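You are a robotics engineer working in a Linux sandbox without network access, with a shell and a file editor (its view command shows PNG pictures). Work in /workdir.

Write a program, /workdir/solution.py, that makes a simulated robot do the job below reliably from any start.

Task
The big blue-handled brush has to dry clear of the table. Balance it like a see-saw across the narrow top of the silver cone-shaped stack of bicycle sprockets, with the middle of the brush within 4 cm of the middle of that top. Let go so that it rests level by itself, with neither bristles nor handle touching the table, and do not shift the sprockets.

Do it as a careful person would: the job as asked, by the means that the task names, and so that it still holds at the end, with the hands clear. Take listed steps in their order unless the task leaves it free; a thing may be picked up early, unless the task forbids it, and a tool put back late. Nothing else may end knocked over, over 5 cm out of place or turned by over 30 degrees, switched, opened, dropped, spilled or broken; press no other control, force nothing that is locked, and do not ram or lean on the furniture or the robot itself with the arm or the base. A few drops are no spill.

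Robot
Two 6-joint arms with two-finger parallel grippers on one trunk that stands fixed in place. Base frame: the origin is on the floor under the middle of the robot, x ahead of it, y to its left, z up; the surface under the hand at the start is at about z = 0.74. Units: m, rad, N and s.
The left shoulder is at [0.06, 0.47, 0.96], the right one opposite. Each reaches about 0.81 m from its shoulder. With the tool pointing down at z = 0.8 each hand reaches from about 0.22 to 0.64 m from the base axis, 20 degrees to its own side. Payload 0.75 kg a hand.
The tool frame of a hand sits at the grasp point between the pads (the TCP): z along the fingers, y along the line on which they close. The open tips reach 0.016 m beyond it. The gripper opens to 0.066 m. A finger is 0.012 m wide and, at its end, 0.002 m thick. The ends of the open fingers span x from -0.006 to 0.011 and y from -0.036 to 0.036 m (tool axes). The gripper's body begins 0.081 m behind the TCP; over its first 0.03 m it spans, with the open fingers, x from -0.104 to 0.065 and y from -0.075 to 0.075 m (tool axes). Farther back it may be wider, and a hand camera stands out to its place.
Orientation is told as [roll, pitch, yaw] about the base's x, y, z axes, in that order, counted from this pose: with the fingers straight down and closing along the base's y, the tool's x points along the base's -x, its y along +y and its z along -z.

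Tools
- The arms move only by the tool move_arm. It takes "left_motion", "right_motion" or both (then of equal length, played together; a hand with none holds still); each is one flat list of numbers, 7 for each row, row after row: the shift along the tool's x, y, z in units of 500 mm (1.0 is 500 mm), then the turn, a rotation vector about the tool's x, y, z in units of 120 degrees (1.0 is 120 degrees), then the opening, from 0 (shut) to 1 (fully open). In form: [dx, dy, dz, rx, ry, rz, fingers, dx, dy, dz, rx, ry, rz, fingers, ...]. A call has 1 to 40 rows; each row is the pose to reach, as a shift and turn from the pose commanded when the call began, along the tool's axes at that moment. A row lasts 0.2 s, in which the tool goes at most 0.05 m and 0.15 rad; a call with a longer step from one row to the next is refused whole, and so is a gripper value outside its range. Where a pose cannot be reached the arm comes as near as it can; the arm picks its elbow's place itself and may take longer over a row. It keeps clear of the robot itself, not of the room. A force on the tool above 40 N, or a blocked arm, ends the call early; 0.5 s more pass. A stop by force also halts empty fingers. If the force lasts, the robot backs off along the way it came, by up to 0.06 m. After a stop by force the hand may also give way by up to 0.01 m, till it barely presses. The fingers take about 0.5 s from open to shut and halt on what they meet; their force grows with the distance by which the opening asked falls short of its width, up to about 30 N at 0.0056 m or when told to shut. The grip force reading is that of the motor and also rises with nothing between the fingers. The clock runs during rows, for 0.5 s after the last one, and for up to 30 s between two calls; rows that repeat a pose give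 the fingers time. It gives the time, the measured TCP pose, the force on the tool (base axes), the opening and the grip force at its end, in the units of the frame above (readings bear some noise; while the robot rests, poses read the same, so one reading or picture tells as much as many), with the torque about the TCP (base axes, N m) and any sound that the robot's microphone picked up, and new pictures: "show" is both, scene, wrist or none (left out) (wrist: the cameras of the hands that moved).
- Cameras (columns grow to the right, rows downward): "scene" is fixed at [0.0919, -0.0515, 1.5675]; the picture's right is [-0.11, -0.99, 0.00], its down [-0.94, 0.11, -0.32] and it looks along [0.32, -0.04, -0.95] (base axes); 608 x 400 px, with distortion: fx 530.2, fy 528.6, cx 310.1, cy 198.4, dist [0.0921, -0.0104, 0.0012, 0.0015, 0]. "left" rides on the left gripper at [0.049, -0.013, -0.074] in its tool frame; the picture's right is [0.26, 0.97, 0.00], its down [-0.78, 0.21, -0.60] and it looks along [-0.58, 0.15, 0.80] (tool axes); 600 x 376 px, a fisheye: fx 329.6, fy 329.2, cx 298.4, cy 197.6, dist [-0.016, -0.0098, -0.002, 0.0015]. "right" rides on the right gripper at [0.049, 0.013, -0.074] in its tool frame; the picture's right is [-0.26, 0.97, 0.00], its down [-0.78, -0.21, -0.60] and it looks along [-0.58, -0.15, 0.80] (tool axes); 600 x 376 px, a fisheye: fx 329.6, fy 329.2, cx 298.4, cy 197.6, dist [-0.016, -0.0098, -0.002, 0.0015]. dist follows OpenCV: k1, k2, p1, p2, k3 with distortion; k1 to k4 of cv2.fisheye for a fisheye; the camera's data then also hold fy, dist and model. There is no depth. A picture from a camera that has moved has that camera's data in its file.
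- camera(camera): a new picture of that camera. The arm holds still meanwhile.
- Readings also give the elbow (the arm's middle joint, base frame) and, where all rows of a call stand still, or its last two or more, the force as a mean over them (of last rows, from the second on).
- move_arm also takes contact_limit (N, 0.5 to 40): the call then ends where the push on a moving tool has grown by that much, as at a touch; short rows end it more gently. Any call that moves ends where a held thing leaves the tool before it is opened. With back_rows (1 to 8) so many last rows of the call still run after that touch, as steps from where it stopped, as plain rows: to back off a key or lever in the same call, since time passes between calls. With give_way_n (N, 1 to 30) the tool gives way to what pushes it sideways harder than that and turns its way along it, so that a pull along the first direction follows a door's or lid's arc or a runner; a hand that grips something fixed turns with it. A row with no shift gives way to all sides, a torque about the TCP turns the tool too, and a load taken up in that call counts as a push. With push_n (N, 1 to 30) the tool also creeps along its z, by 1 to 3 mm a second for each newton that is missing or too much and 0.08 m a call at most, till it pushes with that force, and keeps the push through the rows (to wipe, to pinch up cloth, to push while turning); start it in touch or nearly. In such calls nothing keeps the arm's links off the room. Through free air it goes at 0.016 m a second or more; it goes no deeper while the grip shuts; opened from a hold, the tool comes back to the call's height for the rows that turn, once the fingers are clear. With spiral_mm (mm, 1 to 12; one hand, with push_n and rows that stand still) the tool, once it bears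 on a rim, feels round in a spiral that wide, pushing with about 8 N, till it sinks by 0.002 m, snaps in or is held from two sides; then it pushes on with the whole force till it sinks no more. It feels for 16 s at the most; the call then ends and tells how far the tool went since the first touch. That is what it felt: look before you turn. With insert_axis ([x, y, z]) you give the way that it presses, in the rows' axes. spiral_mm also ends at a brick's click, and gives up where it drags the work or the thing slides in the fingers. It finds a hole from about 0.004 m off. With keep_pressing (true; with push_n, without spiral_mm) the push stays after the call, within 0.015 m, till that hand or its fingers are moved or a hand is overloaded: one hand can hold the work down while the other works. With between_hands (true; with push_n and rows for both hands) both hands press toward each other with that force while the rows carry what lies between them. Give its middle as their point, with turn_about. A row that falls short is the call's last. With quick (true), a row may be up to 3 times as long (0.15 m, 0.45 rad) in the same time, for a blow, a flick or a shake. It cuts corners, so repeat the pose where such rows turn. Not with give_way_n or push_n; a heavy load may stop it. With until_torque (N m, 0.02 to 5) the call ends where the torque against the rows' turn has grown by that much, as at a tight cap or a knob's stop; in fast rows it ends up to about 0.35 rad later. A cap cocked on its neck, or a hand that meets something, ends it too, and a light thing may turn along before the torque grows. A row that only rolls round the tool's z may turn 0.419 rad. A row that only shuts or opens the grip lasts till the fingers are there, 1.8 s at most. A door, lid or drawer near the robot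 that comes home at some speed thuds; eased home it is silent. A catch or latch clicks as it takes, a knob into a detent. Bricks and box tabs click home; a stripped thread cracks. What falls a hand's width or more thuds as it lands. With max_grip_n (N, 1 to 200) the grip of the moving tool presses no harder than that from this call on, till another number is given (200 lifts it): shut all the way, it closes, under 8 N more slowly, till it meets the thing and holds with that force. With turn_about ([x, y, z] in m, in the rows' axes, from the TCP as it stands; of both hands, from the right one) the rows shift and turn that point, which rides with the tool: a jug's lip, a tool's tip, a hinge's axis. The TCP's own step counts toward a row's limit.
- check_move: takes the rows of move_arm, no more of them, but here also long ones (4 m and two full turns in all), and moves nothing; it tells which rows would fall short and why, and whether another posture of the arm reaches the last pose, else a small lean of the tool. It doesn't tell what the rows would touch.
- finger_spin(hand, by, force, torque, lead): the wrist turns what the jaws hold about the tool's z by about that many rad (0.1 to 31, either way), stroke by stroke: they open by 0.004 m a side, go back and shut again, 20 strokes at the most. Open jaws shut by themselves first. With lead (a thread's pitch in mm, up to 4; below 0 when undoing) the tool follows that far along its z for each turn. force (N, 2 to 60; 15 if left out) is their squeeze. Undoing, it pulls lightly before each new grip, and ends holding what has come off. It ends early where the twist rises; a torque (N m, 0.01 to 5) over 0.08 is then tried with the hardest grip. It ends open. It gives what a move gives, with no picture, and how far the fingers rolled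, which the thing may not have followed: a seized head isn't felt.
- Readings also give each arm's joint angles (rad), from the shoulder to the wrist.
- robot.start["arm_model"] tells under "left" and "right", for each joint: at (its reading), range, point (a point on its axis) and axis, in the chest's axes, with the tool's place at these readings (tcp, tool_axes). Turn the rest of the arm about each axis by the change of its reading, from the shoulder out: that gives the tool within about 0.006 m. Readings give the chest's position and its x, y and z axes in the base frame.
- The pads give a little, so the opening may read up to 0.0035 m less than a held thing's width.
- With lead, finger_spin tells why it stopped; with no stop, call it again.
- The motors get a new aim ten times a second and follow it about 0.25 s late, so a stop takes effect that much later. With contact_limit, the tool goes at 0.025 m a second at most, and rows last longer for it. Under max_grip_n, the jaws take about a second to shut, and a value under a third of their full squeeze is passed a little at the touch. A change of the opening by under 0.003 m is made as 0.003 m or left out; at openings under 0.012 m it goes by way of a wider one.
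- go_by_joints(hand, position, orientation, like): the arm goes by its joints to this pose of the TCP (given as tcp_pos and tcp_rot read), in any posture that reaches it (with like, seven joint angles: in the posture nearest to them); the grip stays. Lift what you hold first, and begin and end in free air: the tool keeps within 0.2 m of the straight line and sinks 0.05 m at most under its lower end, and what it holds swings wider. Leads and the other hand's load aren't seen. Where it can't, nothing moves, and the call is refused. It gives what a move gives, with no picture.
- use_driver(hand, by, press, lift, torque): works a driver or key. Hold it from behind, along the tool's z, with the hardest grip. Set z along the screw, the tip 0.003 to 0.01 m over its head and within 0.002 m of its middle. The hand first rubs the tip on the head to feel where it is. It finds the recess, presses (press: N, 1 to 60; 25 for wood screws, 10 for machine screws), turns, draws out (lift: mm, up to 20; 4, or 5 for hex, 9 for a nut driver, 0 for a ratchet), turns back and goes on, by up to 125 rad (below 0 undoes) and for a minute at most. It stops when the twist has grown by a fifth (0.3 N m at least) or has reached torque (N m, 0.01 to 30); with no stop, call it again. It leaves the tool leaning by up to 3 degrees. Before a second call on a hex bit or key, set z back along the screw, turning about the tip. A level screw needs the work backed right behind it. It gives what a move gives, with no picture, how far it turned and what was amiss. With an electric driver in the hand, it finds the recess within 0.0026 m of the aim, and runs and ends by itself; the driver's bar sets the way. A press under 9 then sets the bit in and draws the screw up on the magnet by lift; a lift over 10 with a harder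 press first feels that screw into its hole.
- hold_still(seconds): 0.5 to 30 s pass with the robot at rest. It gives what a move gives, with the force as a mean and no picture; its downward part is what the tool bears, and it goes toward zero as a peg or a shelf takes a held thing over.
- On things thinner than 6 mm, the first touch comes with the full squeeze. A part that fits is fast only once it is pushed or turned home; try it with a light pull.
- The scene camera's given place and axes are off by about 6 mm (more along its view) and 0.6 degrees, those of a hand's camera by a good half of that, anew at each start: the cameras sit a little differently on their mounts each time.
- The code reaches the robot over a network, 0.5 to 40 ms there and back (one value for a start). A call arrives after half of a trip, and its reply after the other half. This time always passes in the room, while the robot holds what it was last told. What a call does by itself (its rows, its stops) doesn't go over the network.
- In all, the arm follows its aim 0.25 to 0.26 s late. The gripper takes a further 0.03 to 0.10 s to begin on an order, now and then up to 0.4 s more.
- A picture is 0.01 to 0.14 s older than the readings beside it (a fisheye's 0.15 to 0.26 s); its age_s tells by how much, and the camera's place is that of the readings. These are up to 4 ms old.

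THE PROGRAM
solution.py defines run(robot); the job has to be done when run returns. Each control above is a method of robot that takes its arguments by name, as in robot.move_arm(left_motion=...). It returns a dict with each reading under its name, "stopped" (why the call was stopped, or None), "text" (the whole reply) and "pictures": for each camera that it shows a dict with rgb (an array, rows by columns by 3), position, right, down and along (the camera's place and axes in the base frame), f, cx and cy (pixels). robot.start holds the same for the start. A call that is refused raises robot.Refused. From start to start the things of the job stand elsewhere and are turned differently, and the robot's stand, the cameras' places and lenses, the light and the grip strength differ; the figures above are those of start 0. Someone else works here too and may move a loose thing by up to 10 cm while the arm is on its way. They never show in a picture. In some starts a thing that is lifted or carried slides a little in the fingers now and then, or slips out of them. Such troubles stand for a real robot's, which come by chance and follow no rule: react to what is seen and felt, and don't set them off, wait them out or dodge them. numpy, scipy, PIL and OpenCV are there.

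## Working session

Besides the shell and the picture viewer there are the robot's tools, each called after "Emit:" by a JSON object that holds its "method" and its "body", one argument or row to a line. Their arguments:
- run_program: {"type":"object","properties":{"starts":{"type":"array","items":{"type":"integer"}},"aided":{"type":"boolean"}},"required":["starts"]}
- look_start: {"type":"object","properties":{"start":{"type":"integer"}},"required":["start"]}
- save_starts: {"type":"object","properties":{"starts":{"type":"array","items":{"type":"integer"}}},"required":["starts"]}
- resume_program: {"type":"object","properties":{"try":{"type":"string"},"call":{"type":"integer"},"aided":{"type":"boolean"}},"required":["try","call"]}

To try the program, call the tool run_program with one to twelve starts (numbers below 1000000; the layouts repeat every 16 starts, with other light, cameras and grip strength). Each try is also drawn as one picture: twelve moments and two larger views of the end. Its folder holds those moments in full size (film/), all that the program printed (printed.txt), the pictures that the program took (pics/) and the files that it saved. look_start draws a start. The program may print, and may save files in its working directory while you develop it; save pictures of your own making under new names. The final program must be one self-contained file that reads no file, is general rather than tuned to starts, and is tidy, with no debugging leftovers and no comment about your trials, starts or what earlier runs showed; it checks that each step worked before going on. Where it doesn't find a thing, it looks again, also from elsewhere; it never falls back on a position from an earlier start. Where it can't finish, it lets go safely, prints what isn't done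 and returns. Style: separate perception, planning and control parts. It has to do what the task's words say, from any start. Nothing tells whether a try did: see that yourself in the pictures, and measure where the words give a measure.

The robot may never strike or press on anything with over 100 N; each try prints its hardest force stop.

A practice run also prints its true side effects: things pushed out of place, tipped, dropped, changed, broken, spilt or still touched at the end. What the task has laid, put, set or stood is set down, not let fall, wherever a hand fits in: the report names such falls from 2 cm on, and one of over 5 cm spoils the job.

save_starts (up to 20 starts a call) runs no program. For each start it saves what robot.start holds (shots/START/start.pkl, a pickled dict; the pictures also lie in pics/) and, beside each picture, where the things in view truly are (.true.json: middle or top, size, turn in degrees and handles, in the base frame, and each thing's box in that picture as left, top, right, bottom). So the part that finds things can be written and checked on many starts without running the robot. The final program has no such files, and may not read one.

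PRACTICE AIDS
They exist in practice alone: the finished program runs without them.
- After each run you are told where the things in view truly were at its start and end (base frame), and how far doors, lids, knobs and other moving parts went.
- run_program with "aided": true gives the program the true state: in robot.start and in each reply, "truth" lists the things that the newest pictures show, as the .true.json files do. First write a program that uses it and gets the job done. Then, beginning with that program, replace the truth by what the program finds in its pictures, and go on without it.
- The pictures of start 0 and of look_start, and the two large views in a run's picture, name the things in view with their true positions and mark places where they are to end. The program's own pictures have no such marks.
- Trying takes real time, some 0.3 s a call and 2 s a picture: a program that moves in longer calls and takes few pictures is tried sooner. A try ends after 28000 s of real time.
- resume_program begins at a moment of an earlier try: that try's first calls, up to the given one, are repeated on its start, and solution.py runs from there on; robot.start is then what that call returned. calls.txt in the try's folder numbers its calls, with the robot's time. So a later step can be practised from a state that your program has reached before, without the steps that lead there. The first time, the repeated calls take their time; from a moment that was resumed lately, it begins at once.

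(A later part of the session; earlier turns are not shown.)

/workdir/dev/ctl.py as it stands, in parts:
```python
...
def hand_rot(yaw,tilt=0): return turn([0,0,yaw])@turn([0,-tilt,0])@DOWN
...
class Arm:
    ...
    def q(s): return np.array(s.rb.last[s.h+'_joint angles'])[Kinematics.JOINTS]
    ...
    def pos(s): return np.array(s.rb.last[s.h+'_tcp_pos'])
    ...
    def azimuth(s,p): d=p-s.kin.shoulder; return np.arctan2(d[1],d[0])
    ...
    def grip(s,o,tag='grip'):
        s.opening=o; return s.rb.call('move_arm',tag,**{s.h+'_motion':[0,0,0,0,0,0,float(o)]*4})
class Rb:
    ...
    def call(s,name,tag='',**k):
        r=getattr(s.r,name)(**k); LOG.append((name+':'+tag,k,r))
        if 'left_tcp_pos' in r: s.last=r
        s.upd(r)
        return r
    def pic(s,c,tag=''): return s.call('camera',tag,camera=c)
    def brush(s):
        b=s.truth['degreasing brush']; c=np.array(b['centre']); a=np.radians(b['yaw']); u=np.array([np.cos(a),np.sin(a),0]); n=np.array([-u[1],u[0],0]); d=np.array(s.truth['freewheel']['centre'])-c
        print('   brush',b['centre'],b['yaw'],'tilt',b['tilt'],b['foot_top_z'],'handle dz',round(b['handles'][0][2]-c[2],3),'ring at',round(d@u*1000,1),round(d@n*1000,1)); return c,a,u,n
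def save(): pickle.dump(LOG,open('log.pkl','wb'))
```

Emit:
{"method": "run_program", "body": {
  "starts": [3,11],
  "aided": true
}}

```text
start 3: the program ran to its end; ended at 140 s after 135 calls; force stops 0; side effects: none; picture: runs/005_start3/film.png
truly, at the start (base frame, m): degreasing brush middle [0.359, -0.263, 0.748], turned -28.0 degrees; freewheel middle [0.345, 0.18, 0.757], turned -11.0 degrees; freewheel sprockets middle [0.345, 0.18, 0.752], turned to 0.0 degrees (shut 0.0, open 360.0); plus key middle [0.566, -0.104, 0.785], slid to -0.0 (shut 0.0, open 0.002); power key middle [0.553, -0.106, 0.771], slid to -0.0 (shut 0.0, open 0.002); grease brush middle [0.38, 0.27, 0.746], turned -10.0 degrees; minus key middle [0.54, -0.108, 0.757], slid to -0.0 (shut 0.0, open 0.002); handlebar display middle [0.583, -0.131, 0.767], turned -90.0 degrees; zip slider middle [0.608, -0.237, 0.765], slid to 0.0 (shut 0.0, open 0.197); display lead middle [0.573, -0.011, 0.752]; throttle grip middle [0.654, -0.019, 0.76], turned to -0.0 degrees (shut 0.0, open 65.0); display plug middle [0.575, 0.346, 0.744], turned 180.0 degrees; case lid middle [0.718, -0.312, 0.78], turned to -0.0 degrees (shut 0.0, open 170.0); hose clamp middle [0.719, -0.096, 0.75], turned -90.0 degrees
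truly, at the end (base frame, m): degreasing brush middle [0.387, -0.235, 0.748], turned -30.0 degrees; freewheel middle [0.345, 0.18, 0.757], turned -11.0 degrees; zip slider middle [0.608, -0.237, 0.765], slid to 0.0 (shut 0.0, open 0.197); handlebar display middle [0.583, -0.131, 0.767], turned -90.0 degrees; plus key middle [0.566, -0.104, 0.785], slid to -0.0 (shut 0.0, open 0.002); grease brush middle [0.38, 0.27, 0.746], turned -10.0 degrees; case lid middle [0.718, -0.312, 0.78], turned to -0.0 degrees (shut 0.0, open 170.0); zip case middle [0.718, -0.312, 0.754], turned -78.0 degrees; freewheel sprockets middle [0.345, 0.18, 0.752], turned to 0.0 degrees (shut 0.0, open 360.0); display lead middle [0.573, -0.011, 0.752]; hose clamp middle [0.749, -0.161, 0.75], turned -90.0 degrees; hose clamp middle [0.719, -0.096, 0.75], turned -90.0 degrees; axle plate middle [0.751, -0.167, 0.742], turned -90.0 degrees; throttle grip middle [0.654, -0.019, 0.76], turned to -0.0 degrees (shut 0.0, open 65.0); torque arm middle [0.752, -0.15, 0.742], turned -90.0 degrees; axle plate middle [0.731, -0.106, 0.742], turned -90.0 degrees
truly, parts that move: freewheel sprockets turns from 0 (shut) to 360 (open) degrees: 0 at the start, 0 to 0 on the way, 0 at the end; plus key slides from 0 (shut) to 2 (open) mm: -0 at the start, -0 to -0 on the way, -0 at the end; power key slides from 0 (shut) to 2 (open) mm: -0 at the start, -0 to -0 on the way, -0 at the end; minus key slides from 0 (shut) to 2 (open) mm: -0 at the start, -0 to -0 on the way, -0 at the end; zip slider slides from 0 (shut) to 197 (open) mm: 0 at the start, 0 to 0 on the way, 0 at the end; throttle grip turns from 0 (shut) to 65 (open) degrees: -0 at the start, -0 to -0 on the way, -0 at the end; case lid turns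 from 0 (shut) to 170 (open) degrees: -0 at the start, -0 to -0 on the way, -0 at the end; left clamp screw turns from 0 (shut) to 360 (open) degrees: 0 at the start, 0 to 0 on the way, 0 at the end
dle dz 0.0 ring at -267.5 355.9
    moved 0.0002940315329303972 0.0013833096029604523
    w 0.0277
   brush [0.359, -0.265, 0.787] -35.0 tilt 1 [0.777, 0.796] handle dz 0.0 ring at -266.7 356.5
S -0.015 w 0.0328 29.2 z 0.7566
   brush [0.365, -0.261, 0.748] -36.0 tilt 0 [0.74, 0.757] handle dz 0.0 ring at -275.4 345.0
    moved 0.0010647276522269386 0.001966304916991086
    w 0.0328
   brush [0.363, -0.259, 0.785] -36.0 tilt 1 [0.776, 0.794] handle dz 0.0 ring at -272.6 344.6
S -0.005 w 0.0402 29.0 z 0.757
   brush [0.37, -0.257, 0.748] -37.0 tilt 1 [0.74, 0.757] handle dz 0.0 ring at -283.0 334.0
    moved 0.0006636952262474236 0.004190406740002266
    w 0.0402
   brush [0.367, -0.257, 0.785] -37.0 tilt 1 [0.775, 0.795] handle dz 0.0 ring at -280.6 335.8
S 0.005 w 0.0449 29.4 z 0.7575
   brush [0.371, -0.255, 0.748] -37.0 tilt 2 [0.739, 0.757] handle dz 0.0 ring at -282.6 331.8
    moved -0.00040499453625680404 0.0021990860432466357
    w 0.0449
   brush [0.368, -0.255, 0.786] -37.0 tilt 1 [0.776, 0.795] handle dz 0.0 ring at -280.2 333.6
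S 0.015 w 0.0499 29.2 z 0.7568
   brush [0.374, -0.252, 0.749] -37.0 tilt 0 [0.74, 0.757] handle dz -0.001 ring at -283.1 327.6
    moved -0.0006018150231520488 0.0007986355100472936
    w 0.0499
   brush [0.373, -0.253, 0.789] -37.0 tilt 0 [0.78, 0.797] handle dz -0.001 ring at -282.9 329.0
S 0.025 w 0.0511 28.5 z 0.7574
   brush [0.38, -0.247, 0.748] -36.0 tilt 0 [0.74, 0.757] handle dz 0.0 ring at -279.3 324.9
    moved -0.00040499453625680404 0.0021990860432466357
    w 0.0511
   brush [0.378, -0.247, 0.786] -36.0 tilt 1 [0.776, 0.796] handle dz 0.0 ring at -277.7 326.1
S 0.035 w 0.0515 28.9 z 0.7582
   brush [0.384, -0.242, 0.748] -34.0 tilt 1 [0.739, 0.757] handle dz 0.0 ring at -268.3 328.0
    moved 7.590997395494996e-05 0.004999423734377214
    w 0.0515
   brush [0.382, -0.244, 0.784] -34.0 tilt 1 [0.775, 0.794] handle dz 0.001 ring at -267.8 330.8
S 0.045 w 0.0515 29.4 z 0.7579
   brush [0.385, -0.239, 0.748] -32.0 tilt 0 [0.74, 0.757] handle dz 0.0 ring at -256.0 334.1
    moved -0.0008485411378571998 0.0030463056211358745
    w 0.0515
   brush [0.384, -0.239, 0.785] -31.0 tilt 1 [0.775, 0.794] handle dz 0.0 ring at -249.2 339.1
S 0.06 w 0.0511 29.5 z 0.7566
   brush [0.386, -0.238, 0.748] -30.0 tilt 1 [0.739, 0.758] handle dz 0.0 ring at -244.5 341.5
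    moved 0.0003181288319232213 0.001377967360389632
    w 0.0511
   brush [0.383, -0.238, 0.786] -29.0 tilt 1 [0.776, 0.796] handle dz 0.0 ring at -235.9 347.2

start 11: the program ran to its end; ended at 147 s after 136 calls; force stops 0; side effects: none; picture: runs/005_start11/film.png
truly, at the start (base frame, m): degreasing brush middle [0.392, -0.232, 0.748], turned 155.0 degrees; freewheel middle [0.373, 0.012, 0.757], turned -46.0 degrees; freewheel sprockets middle [0.373, 0.012, 0.752], turned to 0.0 degrees (shut 0.0, open 360.0); grease brush middle [0.43, 0.22, 0.746], turned -10.0 degrees; display lead middle [0.623, -0.061, 0.752]; power key middle [0.603, -0.156, 0.771], slid to -0.0 (shut 0.0, open 0.002); plus key middle [0.616, -0.154, 0.785], slid to -0.0 (shut 0.0, open 0.002); minus key middle [0.59, -0.157, 0.757], slid to -0.0 (shut 0.0, open 0.002); throttle grip middle [0.704, -0.069, 0.76], turned to -0.0 degrees (shut 0.0, open 65.0); handlebar display middle [0.633, -0.181, 0.767], turned -90.0 degrees; display plug middle [0.625, 0.296, 0.744], turned 180.0 degrees; zip slider middle [0.658, -0.287, 0.765], slid to 0.0 (shut 0.0, open 0.197); throttle lead middle [0.764, 0.153, 0.744]; twist throttle middle [0.78, -0.065, 0.761], turned -78.0 degrees; torque arm middle [0.778, -0.135, 0.742], turned -90.0 degrees; hose clamp middle [0.769, -0.146, 0.75], turned -90.0 degrees
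truly, at the end (base frame, m): degreasing brush middle [0.402, -0.235, 0.748], turned 151.0 degrees; freewheel middle [0.373, 0.012, 0.757], turned -46.0 degrees; freewheel sprockets middle [0.373, 0.012, 0.752], turned to 0.0 degrees (shut 0.0, open 360.0); minus key middle [0.59, -0.157, 0.757], slid to -0.0 (shut 0.0, open 0.002); power key middle [0.603, -0.156, 0.771], slid to -0.0 (shut 0.0, open 0.002); plus key middle [0.616, -0.154, 0.785], slid to -0.0 (shut 0.0, open 0.002); handlebar display middle [0.633, -0.181, 0.767], turned -90.0 degrees; grease brush middle [0.43, 0.22, 0.746], turned -10.0 degrees; display lead middle [0.623, -0.061, 0.752]; zip slider middle [0.658, -0.287, 0.765], slid to 0.0 (shut 0.0, open 0.197); throttle grip middle [0.704, -0.069, 0.76], turned to -0.0 degrees (shut 0.0, open 65.0); display plug middle [0.625, 0.296, 0.744], turned 180.0 degrees; hose clamp middle [0.769, -0.146, 0.75], turned -90.0 degrees; torque arm middle [0.778, -0.135, 0.742], turned -90.0 degrees; axle plate middle [0.781, -0.156, 0.742], turned -90.0 degrees; case lid middle [0.768, -0.362, 0.78], turned to -0.0 degrees (shut 0.0, open 170.0)
truly, parts that move: freewheel sprockets turns from 0 (shut) to 360 (open) degrees: 0 at the start, 0 to 0 on the way, 0 at the end; power key slides from 0 (shut) to 2 (open) mm: -0 at the start, -0 to -0 on the way, -0 at the end; plus key slides from 0 (shut) to 2 (open) mm: -0 at the start, -0 to -0 on the way, -0 at the end; minus key slides from 0 (shut) to 2 (open) mm: -0 at the start, -0 to -0 on the way, -0 at the end; throttle grip turns from 0 (shut) to 65 (open) degrees: -0 at the start, -0 to -0 on the way, -0 at the end; zip slider slides from 0 (shut) to 197 (open) mm: 0 at the start, 0 to 0 on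 the way, 0 at the end; case lid turns from 0 (shut) to 170 (open) degrees: -0 at the start, -0 to -0 on the way, -0 at the end; left clamp screw turns from 0 (shut) to 360 (open) degrees: 0 at the start, 0 to 0 on the way, 0 at the end
.1 -199.9
    moved 0.0008269520601460733 0.002704838311289638
    w 0.0266
   brush [0.388, -0.232, 0.787] 149.0 tilt 0 [0.778, 0.796] handle dz -0.001 ring at 138.5 -201.4
S -0.015 w 0.0349 21.7 z 0.7592
   brush [0.394, -0.23, 0.749] 147.0 tilt 0 [0.74, 0.757] handle dz -0.001 ring at 149.4 -191.5
    moved 0.0005299192642332054 -0.0008480480961564267
    w 0.0349
   brush [0.394, -0.228, 0.787] 146.0 tilt 1 [0.777, 0.797] handle dz -0.001 ring at 151.6 -187.2
S -0.005 w 0.0424 22.1 z 0.7573
   brush [0.393, -0.232, 0.748] 146.0 tilt 0 [0.74, 0.757] handle dz 0.0 ring at 153.0 -191.1
    moved 0.0005396893381685899 0.0027764609520515796
    w 0.0424
   brush [0.392, -0.232, 0.787] 146.0 tilt 1 [0.777, 0.796] handle dz -0.001 ring at 152.2 -191.7
S 0.005 w 0.0476 22.2 z 0.757
   brush [0.395, -0.232, 0.748] 145.0 tilt 0 [0.74, 0.757] handle dz 0.0 ring at 158.0 -187.3
    moved -0.0005591929034707473 0.0008290375725550424
    w 0.0476
   brush [0.394, -0.232, 0.787] 145.0 tilt 1 [0.777, 0.798] handle dz -0.001 ring at 157.2 -187.8
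S 0.015 w 0.0508 21.9 z 0.7573
   brush [0.396, -0.233, 0.749] 145.0 tilt 0 [0.74, 0.757] handle dz -0.001 ring at 159.4 -187.5
    moved -0.001147152872702093 0.0016383040885779854
    w 0.0508
   brush [0.396, -0.232, 0.79] 146.0 tilt 0 [0.782, 0.799] handle dz -0.001 ring at 155.5 -189.4
S 0.025 w 0.0521 21.8 z 0.7581
   brush [0.397, -0.232, 0.749] 147.0 tilt 0 [0.741, 0.757] handle dz -0.001 ring at 153.0 -191.6
    moved 0.00026984466908429495 0.0013882304760257898
    w 0.0521
   brush [0.4, -0.229, 0.79] 147.0 tilt 0 [0.781, 0.798] handle dz -0.001 ring at 153.9 -187.4
S 0.035 w 0.0529 21.3 z 0.7574
   brush [0.397, -0.234, 0.748] 148.0 tilt 0 [0.74, 0.757] handle dz 0.0 ring at 150.7 -195.9
    moved -0.00028934823438645245 0.002217268048580832
    w 0.0529
   brush [0.398, -0.232, 0.789] 149.0 tilt 0 [0.78, 0.797] handle dz -0.001 ring at 147.1 -196.3
S 0.045 w 0.0522 22.2 z 0.758
   brush [0.397, -0.236, 0.748] 151.0 tilt 0 [0.74, 0.757] handle dz 0.0 ring at 141.2 -205.3
    moved -0.0006879469240280372 0.00308653997701637
    w 0.0521
   brush [0.397, -0.236, 0.787] 151.0 tilt 0 [0.778, 0.797] handle dz -0.001 ring at 141.2 -205.3
S 0.06 w 0.0517 21.4 z 0.7575
   brush [0.399, -0.237, 0.748] 153.0 tilt 0 [0.74, 0.757] handle dz 0.0 ring at 136.2 -210.1
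    moved -0.0009696192404926752 0.001749239414278793
    w 0.0517
   brush [0.398, -0.237, 0.786] 153.0 tilt 1 [0.777, 0.796] handle dz -0.001 ring at 135.3 -210.5
```

```bash
cd /workdir; grep -v moved runs/005_start3/printed.txt | head -12;  grep -v moved runs/005_start11/printed.txt | head -12; python - <<'E'
import cv2,numpy as np,pickle
ims=[]
for s in [3,11]:
    L=pickle.load(open(f'runs/005_start{s}/log.pkl','rb'))
    P=[r['pictures']['right']['rgb'][:,:,::-1] for n,k,r in L if n=='camera:up']
    ims+=[P[i] for i in [0,3,5,6,7,8]]
cv2.imwrite('/tmp/a.png',cv2.resize(np.vstack([np.hstack(ims[r*3:r*3+3]) for r in range(4)]),None,fx=0.75,fy=0.75,interpolation=cv2.INTER_AREA))
E
```

```text
   brush [0.359, -0.263, 0.748] -28.0 tilt 0 [0.74, 0.757] handle dz 0.0 ring at -220.3 384.6
S -0.03 w 0.0215 28.7 z 0.7561
   brush [0.357, -0.268, 0.748] -33.0 tilt 1 [0.739, 0.757] handle dz 0.0 ring at -254.1 369.2
    w 0.0215
   brush [0.357, -0.267, 0.785] -32.0 tilt 2 [0.775, 0.795] handle dz 0.0 ring at -247.1 372.7
S -0.06 w 0.0277 28.8 z 0.7583
   brush [0.36, -0.265, 0.748] -35.0 tilt 0 [0.74, 0.757] handle dz 0.0 ring at -267.5 355.9
    w 0.0277
   brush [0.359, -0.265, 0.787] -35.0 tilt 1 [0.777, 0.796] handle dz 0.0 ring at -266.7 356.5
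S -0.015 w 0.0328 29.2 z 0.7566
   brush [0.365, -0.261, 0.748] -36.0 tilt 0 [0.74, 0.757] handle dz 0.0 ring at -275.4 345.0
    w 0.0328
   brush [0.392, -0.232, 0.748] 155.0 tilt 0 [0.74, 0.757] handle dz 0.0 ring at 120.3 -213.1
S -0.03 w 0.0241 22.0 z 0.7567
   brush [0.391, -0.231, 0.748] 152.0 tilt 1 [0.739, 0.757] handle dz 0.0 ring at 130.0 -206.1
    w 0.0241
   brush [0.39, -0.231, 0.788] 152.0 tilt 2 [0.778, 0.797] handle dz -0.001 ring at 129.1 -206.6
S -0.06 w 0.0266 21.7 z 0.7562
   brush [0.391, -0.232, 0.748] 149.0 tilt 0 [0.74, 0.757] handle dz 0.0 ring at 141.1 -199.9
    w 0.0266
   brush [0.388, -0.232, 0.787] 149.0 tilt 0 [0.778, 0.796] handle dz -0.001 ring at 138.5 -201.4
S -0.015 w 0.0349 21.7 z 0.7592
   brush [0.394, -0.23, 0.749] 147.0 tilt 0 [0.74, 0.757] handle dz -0.001 ring at 149.4 -191.5
    w 0.0349
```

View /tmp/a.png

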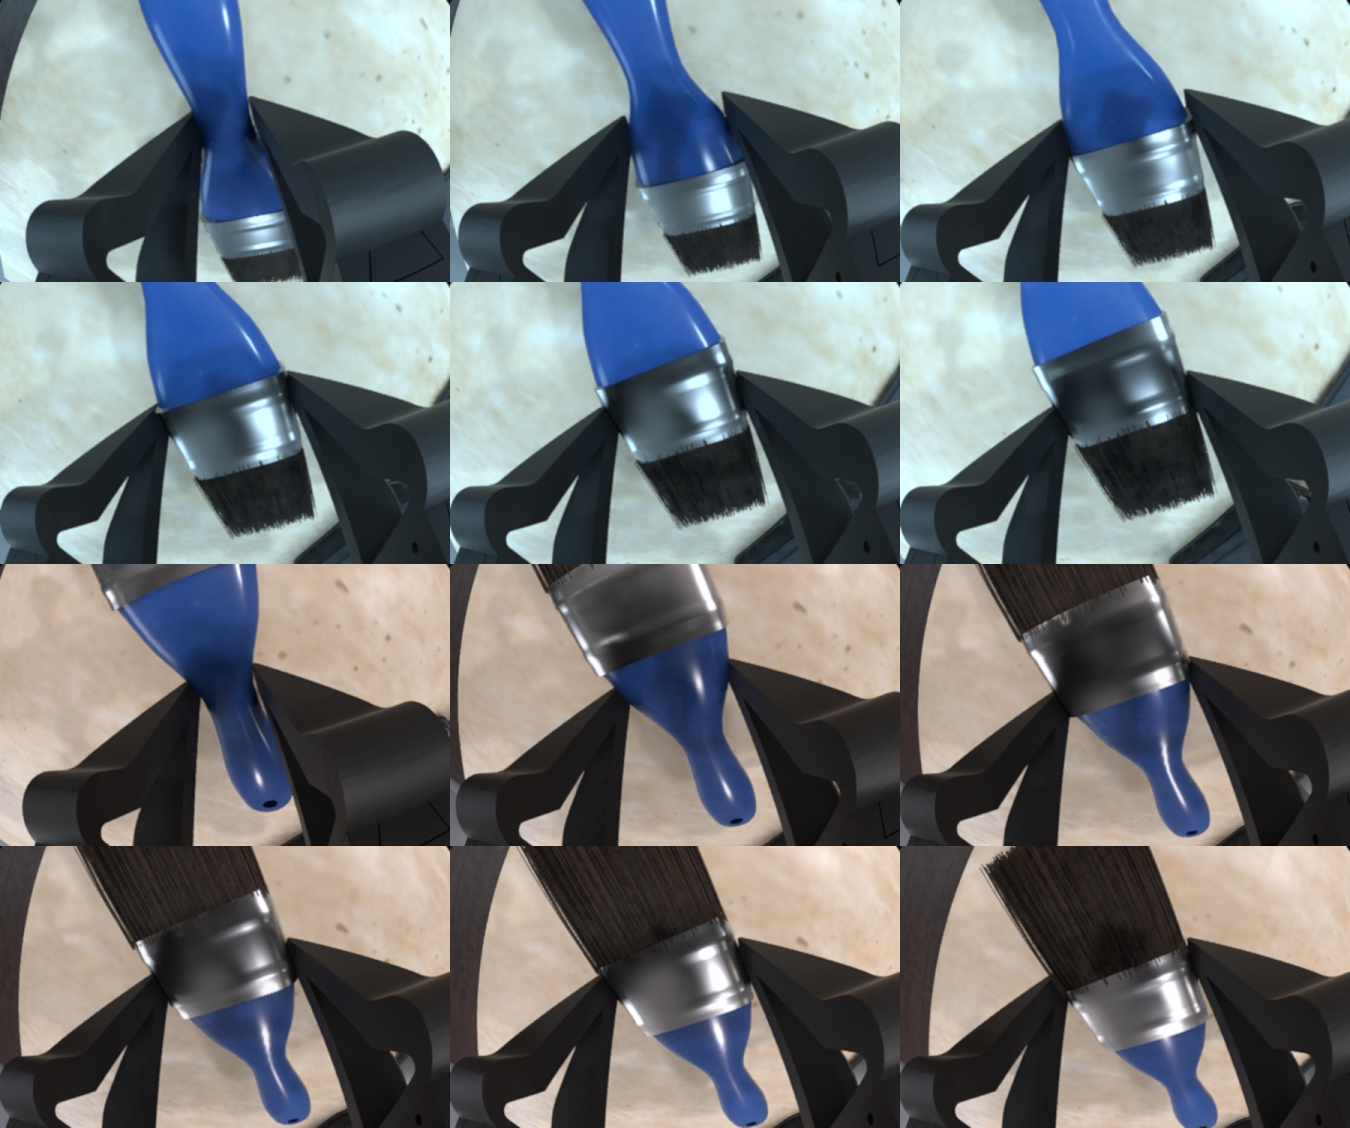

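```bash
cd /workdir; cat > dev/e5.py <<'E'
import io,contextlib
def run(robot):
    rb=Rb(robot)
    try: main(rb)
    finally: save()
def quiet(f,*a,**k):
    with contextlib.redirect_stdout(io.StringIO()): return f(*a,**k)
def main(rb):
    L=Arm(rb,'left'); A=Arm(rb,'right')
    quiet(L.go,[0.3,0.35,0.98],hand_rot(0),n=1,v=0.03,tag='park')
    rb.pic('scene'); c,yaw,u,n=rb.brush(); F=np.array(rb.truth['freewheel']['centre'])
    first=F[1]>0
    flip=np.pi if first else 0
    R=hand_rot(yaw+flip); ah=u*(-1 if flip else 1)
    p=c+0.028*u-0.09*ah; p[2]=0.87; quiet(A.go,p,R,v=0.03); rb.pic('right','far')
    p=c+0.028*u; p[2]=0.79; quiet(A.go,p,R,n=2); rb.pic('right','near')
    p[2]=0.758; quiet(A.go,p,R,v=0.008,n=2); rb.pic('right','open')
    r=A.grip(0); rb.pic('right','shut'); c,yaw,u,n=rb.brush(); print('w',r['right_gripper_width'])
    z0=A.pos[2]; quiet(A.go,A.pos+[0,0,0.06],R,n=1)
    R=hand_rot(A.azimuth(F)+(0 if first else 0.9)); q=F.copy(); q[2]=z0+0.06; quiet(A.go,q,R)
    for s in ([0.012,0.004,-0.001,-0.005,-0.009,-0.013,-0.017] if first else [0.015,0.022,0.026,0.03,0.034,0.038,0.042]):
        rb.pic('right','hover'); c,yaw,u,n=quiet(rb.brush)
        d=F-c-s*u; d[2]=0
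        quiet(A.go,A.pos+d,R); rb.pic('right','hover'); c,yaw,u,n=quiet(rb.brush)
        d=F-c-s*u; d[2]=0.7825-c[2]
        quiet(A.go,A.pos+d,R,v=0.005,n=2); rb.pic('right','low'); c,yaw,u,n=rb.brush()
        A.grip(1); rb.call('hold_still',seconds=2); rb.pic('right','free'); print('RELEASED',s); c,yaw,u,n=rb.brush()
        if rb.truth['degreasing brush']['tilt']>10: break
        A.grip(0)
        quiet(A.go,A.pos+[0,0,0.015],R,n=1)
    A.grip(1); quiet(A.go,A.pos+[0,0,0.08],R,tag='up');rb.pic('right','after')
    quiet(A.go,A.pos+R[:,0]*0.08,R,tag='up');rb.pic('right','after')
    quiet(A.go,[0.3,-0.4,0.95],hand_rot(0),n=1,v=0.03); rb.pic('scene','after')
E
cat dev/ctl.py dev/e5.py > solution.py
```

```text
(no output)
```

Emit:
{"method": "run_program", "body": {
  "starts": [11,15],
  "aided": true
}}

```text
start 11: the program ran to its end; ended at 88 s after 100 calls; force stops 0; side effects: none; picture: runs/006_start11/film.png
truly, at the start (base frame, m): degreasing brush middle [0.392, -0.232, 0.748], turned 155.0 degrees; freewheel middle [0.373, 0.012, 0.757], turned -46.0 degrees; freewheel sprockets middle [0.373, 0.012, 0.752], turned to 0.0 degrees (shut 0.0, open 360.0); grease brush middle [0.43, 0.22, 0.746], turned -10.0 degrees; display lead middle [0.623, -0.061, 0.752]; power key middle [0.603, -0.156, 0.771], slid to -0.0 (shut 0.0, open 0.002); plus key middle [0.616, -0.154, 0.785], slid to -0.0 (shut 0.0, open 0.002); minus key middle [0.59, -0.157, 0.757], slid to -0.0 (shut 0.0, open 0.002); throttle grip middle [0.704, -0.069, 0.76], turned to -0.0 degrees (shut 0.0, open 65.0); handlebar display middle [0.633, -0.181, 0.767], turned -90.0 degrees; display plug middle [0.625, 0.296, 0.744], turned 180.0 degrees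; zip slider middle [0.658, -0.287, 0.765], slid to 0.0 (shut 0.0, open 0.197); throttle lead middle [0.764, 0.153, 0.744]; twist throttle middle [0.78, -0.065, 0.761], turned -78.0 degrees; torque arm middle [0.778, -0.135, 0.742], turned -90.0 degrees; hose clamp middle [0.769, -0.146, 0.75], turned -90.0 degrees
truly, at the end (base frame, m): degreasing brush middle [0.355, -0.02, 0.777], turned -124.0 degrees; freewheel middle [0.373, 0.012, 0.757], turned -46.0 degrees; grease brush middle [0.43, 0.22, 0.746], turned -10.0 degrees; display plug middle [0.625, 0.296, 0.744], turned 180.0 degrees; freewheel sprockets middle [0.373, 0.012, 0.752], turned to 0.1 degrees (shut 0.0, open 360.0); zip slider middle [0.658, -0.287, 0.765], slid to 0.0 (shut 0.0, open 0.197); minus key middle [0.59, -0.157, 0.757], slid to -0.0 (shut 0.0, open 0.002); handlebar display middle [0.633, -0.181, 0.767], turned -90.0 degrees; power key middle [0.603, -0.156, 0.771], slid to -0.0 (shut 0.0, open 0.002); plus key middle [0.616, -0.154, 0.785], slid to -0.0 (shut 0.0, open 0.002)
truly, parts that move: freewheel sprockets turns from 0 (shut) to 360 (open) degrees: 0 at the start, 0 to 0.1 on the way, 0.1 at the end; power key slides from 0 (shut) to 2 (open) mm: -0 at the start, -0 to -0 on the way, -0 at the end; plus key slides from 0 (shut) to 2 (open) mm: -0 at the start, -0 to -0 on the way, -0 at the end; minus key slides from 0 (shut) to 2 (open) mm: -0 at the start, -0 to -0 on the way, -0 at the end; throttle grip turns from 0 (shut) to 65 (open) degrees: -0 at the start, -0 to -0 on the way, -0 at the end; zip slider slides from 0 (shut) to 197 (open) mm: 0 at the start, 0 to 0 on the way, 0 at the end; case lid turns from 0 (shut) to 170 (open) degrees: -0 at the start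, -0 to -0 on the way, -0 at the end
   brush [0.392, -0.232, 0.748] 155.0 tilt 0 [0.74, 0.757] handle dz 0.0 ring at 120.3 -213.1
   brush [0.391, -0.234, 0.748] 156.0 tilt 0 [0.74, 0.757] handle dz 0.0 ring at 116.5 -217.4
w 0.0523
   brush [0.379, 0.022, 0.783] -121.0 tilt 2 [0.772, 0.795] handle dz 0.001 ring at 11.7 0.0
RELEASED 0.012
   brush [0.379, 0.022, 0.781] -121.0 tilt 2 [0.768, 0.794] handle dz -0.003 ring at 11.7 0.0
   brush [0.375, 0.015, 0.783] -121.0 tilt 3 [0.77, 0.796] handle dz -0.003 ring at 3.6 -0.2
RELEASED 0.004
   brush [0.375, 0.015, 0.782] -121.0 tilt 2 [0.769, 0.794] handle dz -0.004 ring at 3.6 -0.2
   brush [0.374, 0.011, 0.784] -121.0 tilt 1 [0.772, 0.795] handle dz -0.003 ring at -0.3 -1.4
RELEASED -0.001
   brush [0.374, 0.011, 0.782] -121.0 tilt 2 [0.769, 0.795] handle dz -0.004 ring at -0.3 -1.4
   brush [0.369, 0.008, 0.783] -121.0 tilt 2 [0.771, 0.795] handle dz -0.003 ring at -5.5 1.4
RELEASED -0.005
   brush [0.369, 0.008, 0.782] -121.0 tilt 2 [0.769, 0.794] handle dz -0.003 ring at -5.5 1.4
   brush [0.369, 0.004, 0.782] -121.0 tilt 2 [0.77, 0.793] handle dz -0.003 ring at -8.9 -0.7
RELEASED -0.009
   brush [0.369, 0.004, 0.781] -121.0 tilt 2 [0.77, 0.793] handle dz -0.002 ring at -8.9 -0.7
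   brush [0.366, 0.001, 0.784] -122.0 tilt 2 [0.775, 0.793] handle dz 0.0 ring at -13.0 0.1
RELEASED -0.013
   brush [0.367, 0.001, 0.781] -122.0 tilt 2 [0.771, 0.792] handle dz -0.001 ring at -12.5 -0.7
   brush [0.365, -0.003, 0.784] -123.0 tilt 2 [0.774, 0.794] handle dz -0.001 ring at -16.9 -1.5
RELEASED -0.017
   brush [0.365, -0.003, 0.781] -123.0 tilt 2 [0.771, 0.792] handle dz -0.001 ring at -16.9 -1.5

start 15: the program ran to its end; ended at 73 s after 78 calls; force stops 0; side effects: none; picture: runs/006_start15/film.png
truly, at the start (base frame, m): degreasing brush middle [0.357, -0.259, 0.748], turned 147.0 degrees; freewheel middle [0.383, -0.029, 0.757], turned -169.0 degrees; freewheel sprockets middle [0.383, -0.029, 0.752], turned to 0.0 degrees (shut 0.0, open 360.0); minus key middle [0.54, -0.107, 0.757], slid to -0.0 (shut 0.0, open 0.002); zip slider middle [0.608, -0.237, 0.765], slid to 0.0 (shut 0.0, open 0.197); power key middle [0.553, -0.106, 0.771], slid to -0.0 (shut 0.0, open 0.002); plus key middle [0.566, -0.104, 0.785], slid to -0.0 (shut 0.0, open 0.002); display lead middle [0.573, -0.011, 0.752]; handlebar display middle [0.583, -0.131, 0.767], turned -90.0 degrees; grease brush middle [0.38, 0.27, 0.746], turned -10.0 degrees; case lid middle [0.718, -0.312, 0.78], turned to -0.0 degrees (shut 0.0, open 170.0); zip case middle [0.718, -0.312, 0.754], turned -78.0 degrees; throttle grip middle [0.654, -0.019, 0.76], turned to -0.0 degrees (shut 0.0, open 65.0)
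truly, at the end (base frame, m): degreasing brush middle [0.392, -0.064, 0.778], turned 107.0 degrees; freewheel middle [0.383, -0.029, 0.757], turned -169.0 degrees; grease brush middle [0.38, 0.27, 0.746], turned -10.0 degrees; display plug middle [0.575, 0.346, 0.744], turned 180.0 degrees; zip slider middle [0.608, -0.237, 0.765], slid to 0.0 (shut 0.0, open 0.197); handlebar display middle [0.583, -0.131, 0.767], turned -90.0 degrees; minus key middle [0.54, -0.107, 0.757], slid to -0.0 (shut 0.0, open 0.002); freewheel sprockets middle [0.383, -0.029, 0.752], turned to -0.0 degrees (shut 0.0, open 360.0); power key middle [0.553, -0.106, 0.771], slid to -0.0 (shut 0.0, open 0.002); plus key middle [0.566, -0.104, 0.785], slid to -0.0 (shut 0.0, open 0.002)
truly, parts that move: freewheel sprockets turns from 0 (shut) to 360 (open) degrees: 0 at the start, 0 to 0 on the way, -0 at the end; minus key slides from 0 (shut) to 2 (open) mm: -0 at the start, -0 to -0 on the way, -0 at the end; zip slider slides from 0 (shut) to 197 (open) mm: 0 at the start, 0 to 0 on the way, 0 at the end; power key slides from 0 (shut) to 2 (open) mm: -0 at the start, -0 to -0 on the way, -0 at the end; plus key slides from 0 (shut) to 2 (open) mm: -0 at the start, -0 to -0 on the way, -0 at the end; case lid turns from 0 (shut) to 170 (open) degrees: -0 at the start, -0 to -0 on the way, -0 at the end; throttle grip turns from 0 (shut) to 65 (open) degrees: -0 at the start, -0 to -0 on the way, -0 at the end; right clamp screw turns from 0 (shut) to 360 (open) degrees: -0 at the start, -0 to -0 on the way, -0 at the end
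   brush [0.357, -0.259, 0.748] 147.0 tilt 0 [0.74, 0.757] handle dz 0.0 ring at 103.5 -207.1
   brush [0.356, -0.261, 0.748] 147.0 tilt 0 [0.74, 0.757] handle dz 0.0 ring at 103.7 -209.3
w 0.0503
   brush [0.387, -0.043, 0.782] 108.0 tilt 4 [0.768, 0.797] handle dz -0.003 ring at 14.6 -0.5
RELEASED 0.015
   brush [0.387, -0.043, 0.781] 108.0 tilt 3 [0.768, 0.794] handle dz -0.003 ring at 14.6 -0.5
   brush [0.388, -0.05, 0.781] 107.0 tilt 2 [0.769, 0.794] handle dz -0.002 ring at 21.5 -1.4
RELEASED 0.022
   brush [0.388, -0.05, 0.781] 107.0 tilt 3 [0.767, 0.795] handle dz -0.004 ring at 21.5 -1.4
   brush [0.392, -0.052, 0.782] 107.0 tilt 3 [0.768, 0.796] handle dz -0.004 ring at 24.6 1.9
RELEASED 0.026
   brush [0.393, -0.052, 0.781] 107.0 tilt 3 [0.766, 0.796] handle dz -0.004 ring at 24.9 2.8
   brush [0.391, -0.057, 0.781] 107.0 tilt 3 [0.767, 0.796] handle dz -0.004 ring at 29.1 -0.5
RELEASED 0.03
   brush [0.391, -0.057, 0.781] 107.0 tilt 4 [0.764, 0.798] handle dz -0.006 ring at 29.1 -0.5
   brush [0.392, -0.063, 0.781] 108.0 tilt 4 [0.765, 0.798] handle dz -0.005 ring at 35.1 -1.9
RELEASED 0.034
   brush [0.392, -0.064, 0.778] 107.0 tilt 17 [0.738, 0.819] handle dz -0.019 ring at 36.1 -1.6
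```

```bash
cd /workdir; python - <<'E'
import cv2,numpy as np,pickle
ims=[]
for s in [11,15]:
    L=pickle.load(open(f'runs/006_start{s}/log.pkl','rb'))
    g=lambda t:[list(r['pictures'].values())[0]['rgb'][:,:,::-1] for n,k,r in L if n=='camera:'+t]
    ims+=[g('far')[0],g('hover')[1],g('low')[0],g('after')[0],g('after')[1],g('after')[2][:376,:600]]
cv2.imwrite('/tmp/a.png',cv2.resize(np.vstack([np.hstack(ims[r*3:r*3+3]) for r in range(4)]),None,fx=0.75,fy=0.75,interpolation=cv2.INTER_AREA))
E
```

```text
(no output)
```

View /tmp/a.png

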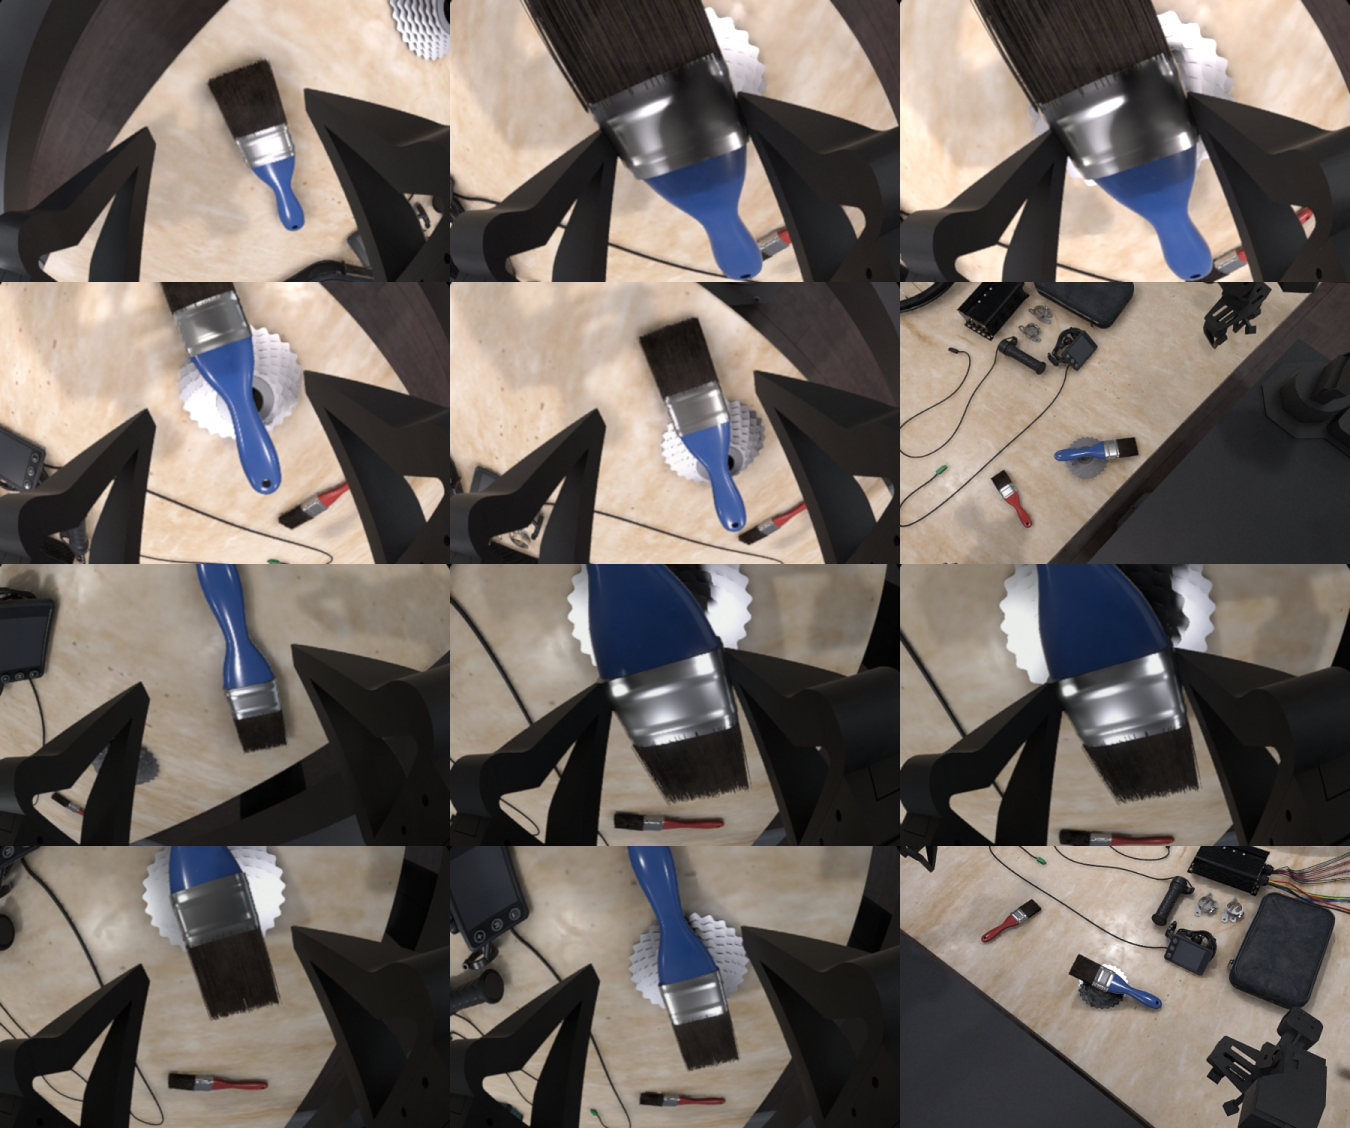

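```bash
cd /workdir; cat > dev/data.py <<'E'
import pickle,json,glob,numpy as np
def starts(ids=None):
    for i in (ids if ids is not None else sorted(int(p.split('/')[-1]) for p in glob.glob('/workdir/shots/*'))):
        d=pickle.load(open(f'/workdir/shots/{i}/start.pkl','rb')); T={}
        for c in ['scene','left','right']:
            for t in json.load(open(f'/workdir/shots/{i}/pics/000_{c}.true.json'))['things']: T[t['name']]=t
        yield i,d,T
def pictures(run):
    L=pickle.load(open(f'/workdir/runs/{run}/log.pkl','rb')); last=None; T={}
    for j,(n,k,r) in enumerate(L):
        if 'left_tcp_pos' in r: last=r
        for t in r.get('truth') or []: T[t['name']]=t
        for c,p in (r.get('pictures') or {}).items(): yield j,n,c,p,last,dict(T)
def mosaic(ims,n,path,scale=1):
    import cv2
    h=max(i.shape[0] for i in ims);w=max(i.shape[1] for i in ims)
    ims=[cv2.copyMakeBorder(i,0,h-i.shape[0],0,w-i.shape[1],cv2.BORDER_CONSTANT) for i in ims]
    ims+= [np.zeros_like(ims[0])]*(-len(ims)%n)
    m=np.vstack([np.hstack(ims[r:r+n]) for r in range(0,len(ims),n)])
    cv2.imwrite(path,cv2.resize(m,None,fx=scale,fy=scale,interpolation=cv2.INTER_AREA))
E
python - <<'E'
import sys; sys.path.insert(0,'/workdir/dev')
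from data import *; import cv2
ims=[]
def tint(p):
    im=cv2.GaussianBlur(p['rgb'].astype(np.float32),(0,0),1); L=im.mean(2); h=np.log((im[...,2]+10)/(im[...,0]+10))
    m=L>0.6*np.percentile(L,90); h0=np.median(h[m]); print(round(h0,2),int(np.median(L[m])),end='; ')
    return cv2.applyColorMap(np.clip((h-h0+0.3)/1.0*255,0,255).astype(np.uint8),cv2.COLORMAP_JET)
for i,d,T in starts([0,2,3,5,8,14]): ims.append(tint(d['pictures']['scene']))
for i,d,T in starts([0,2,3]): ims.append(tint(d['pictures']['right' if i==0 else 'left']))
for run,tag in [('006_start15','low'),('006_start11','after'),('002_start0','up')]:
    ims.append([tint(p) for j,n,c,p,l,T in pictures(run) if n.endswith(tag) and c=='right' and j>20][0])
mosaic(ims,3,'/tmp/a.png',0.7)
E
```

```text
-0.25 111; -0.03 188; -0.2 192; -0.23 181; -0.12 195; -0.17 190; -0.2 220; -0.1 226; -0.2 207; -0.17 138; -0.17 149; -0.17 136; -0.17 136; -0.17 142; -0.19 204; -0.2 195; -0.2 208; 
```

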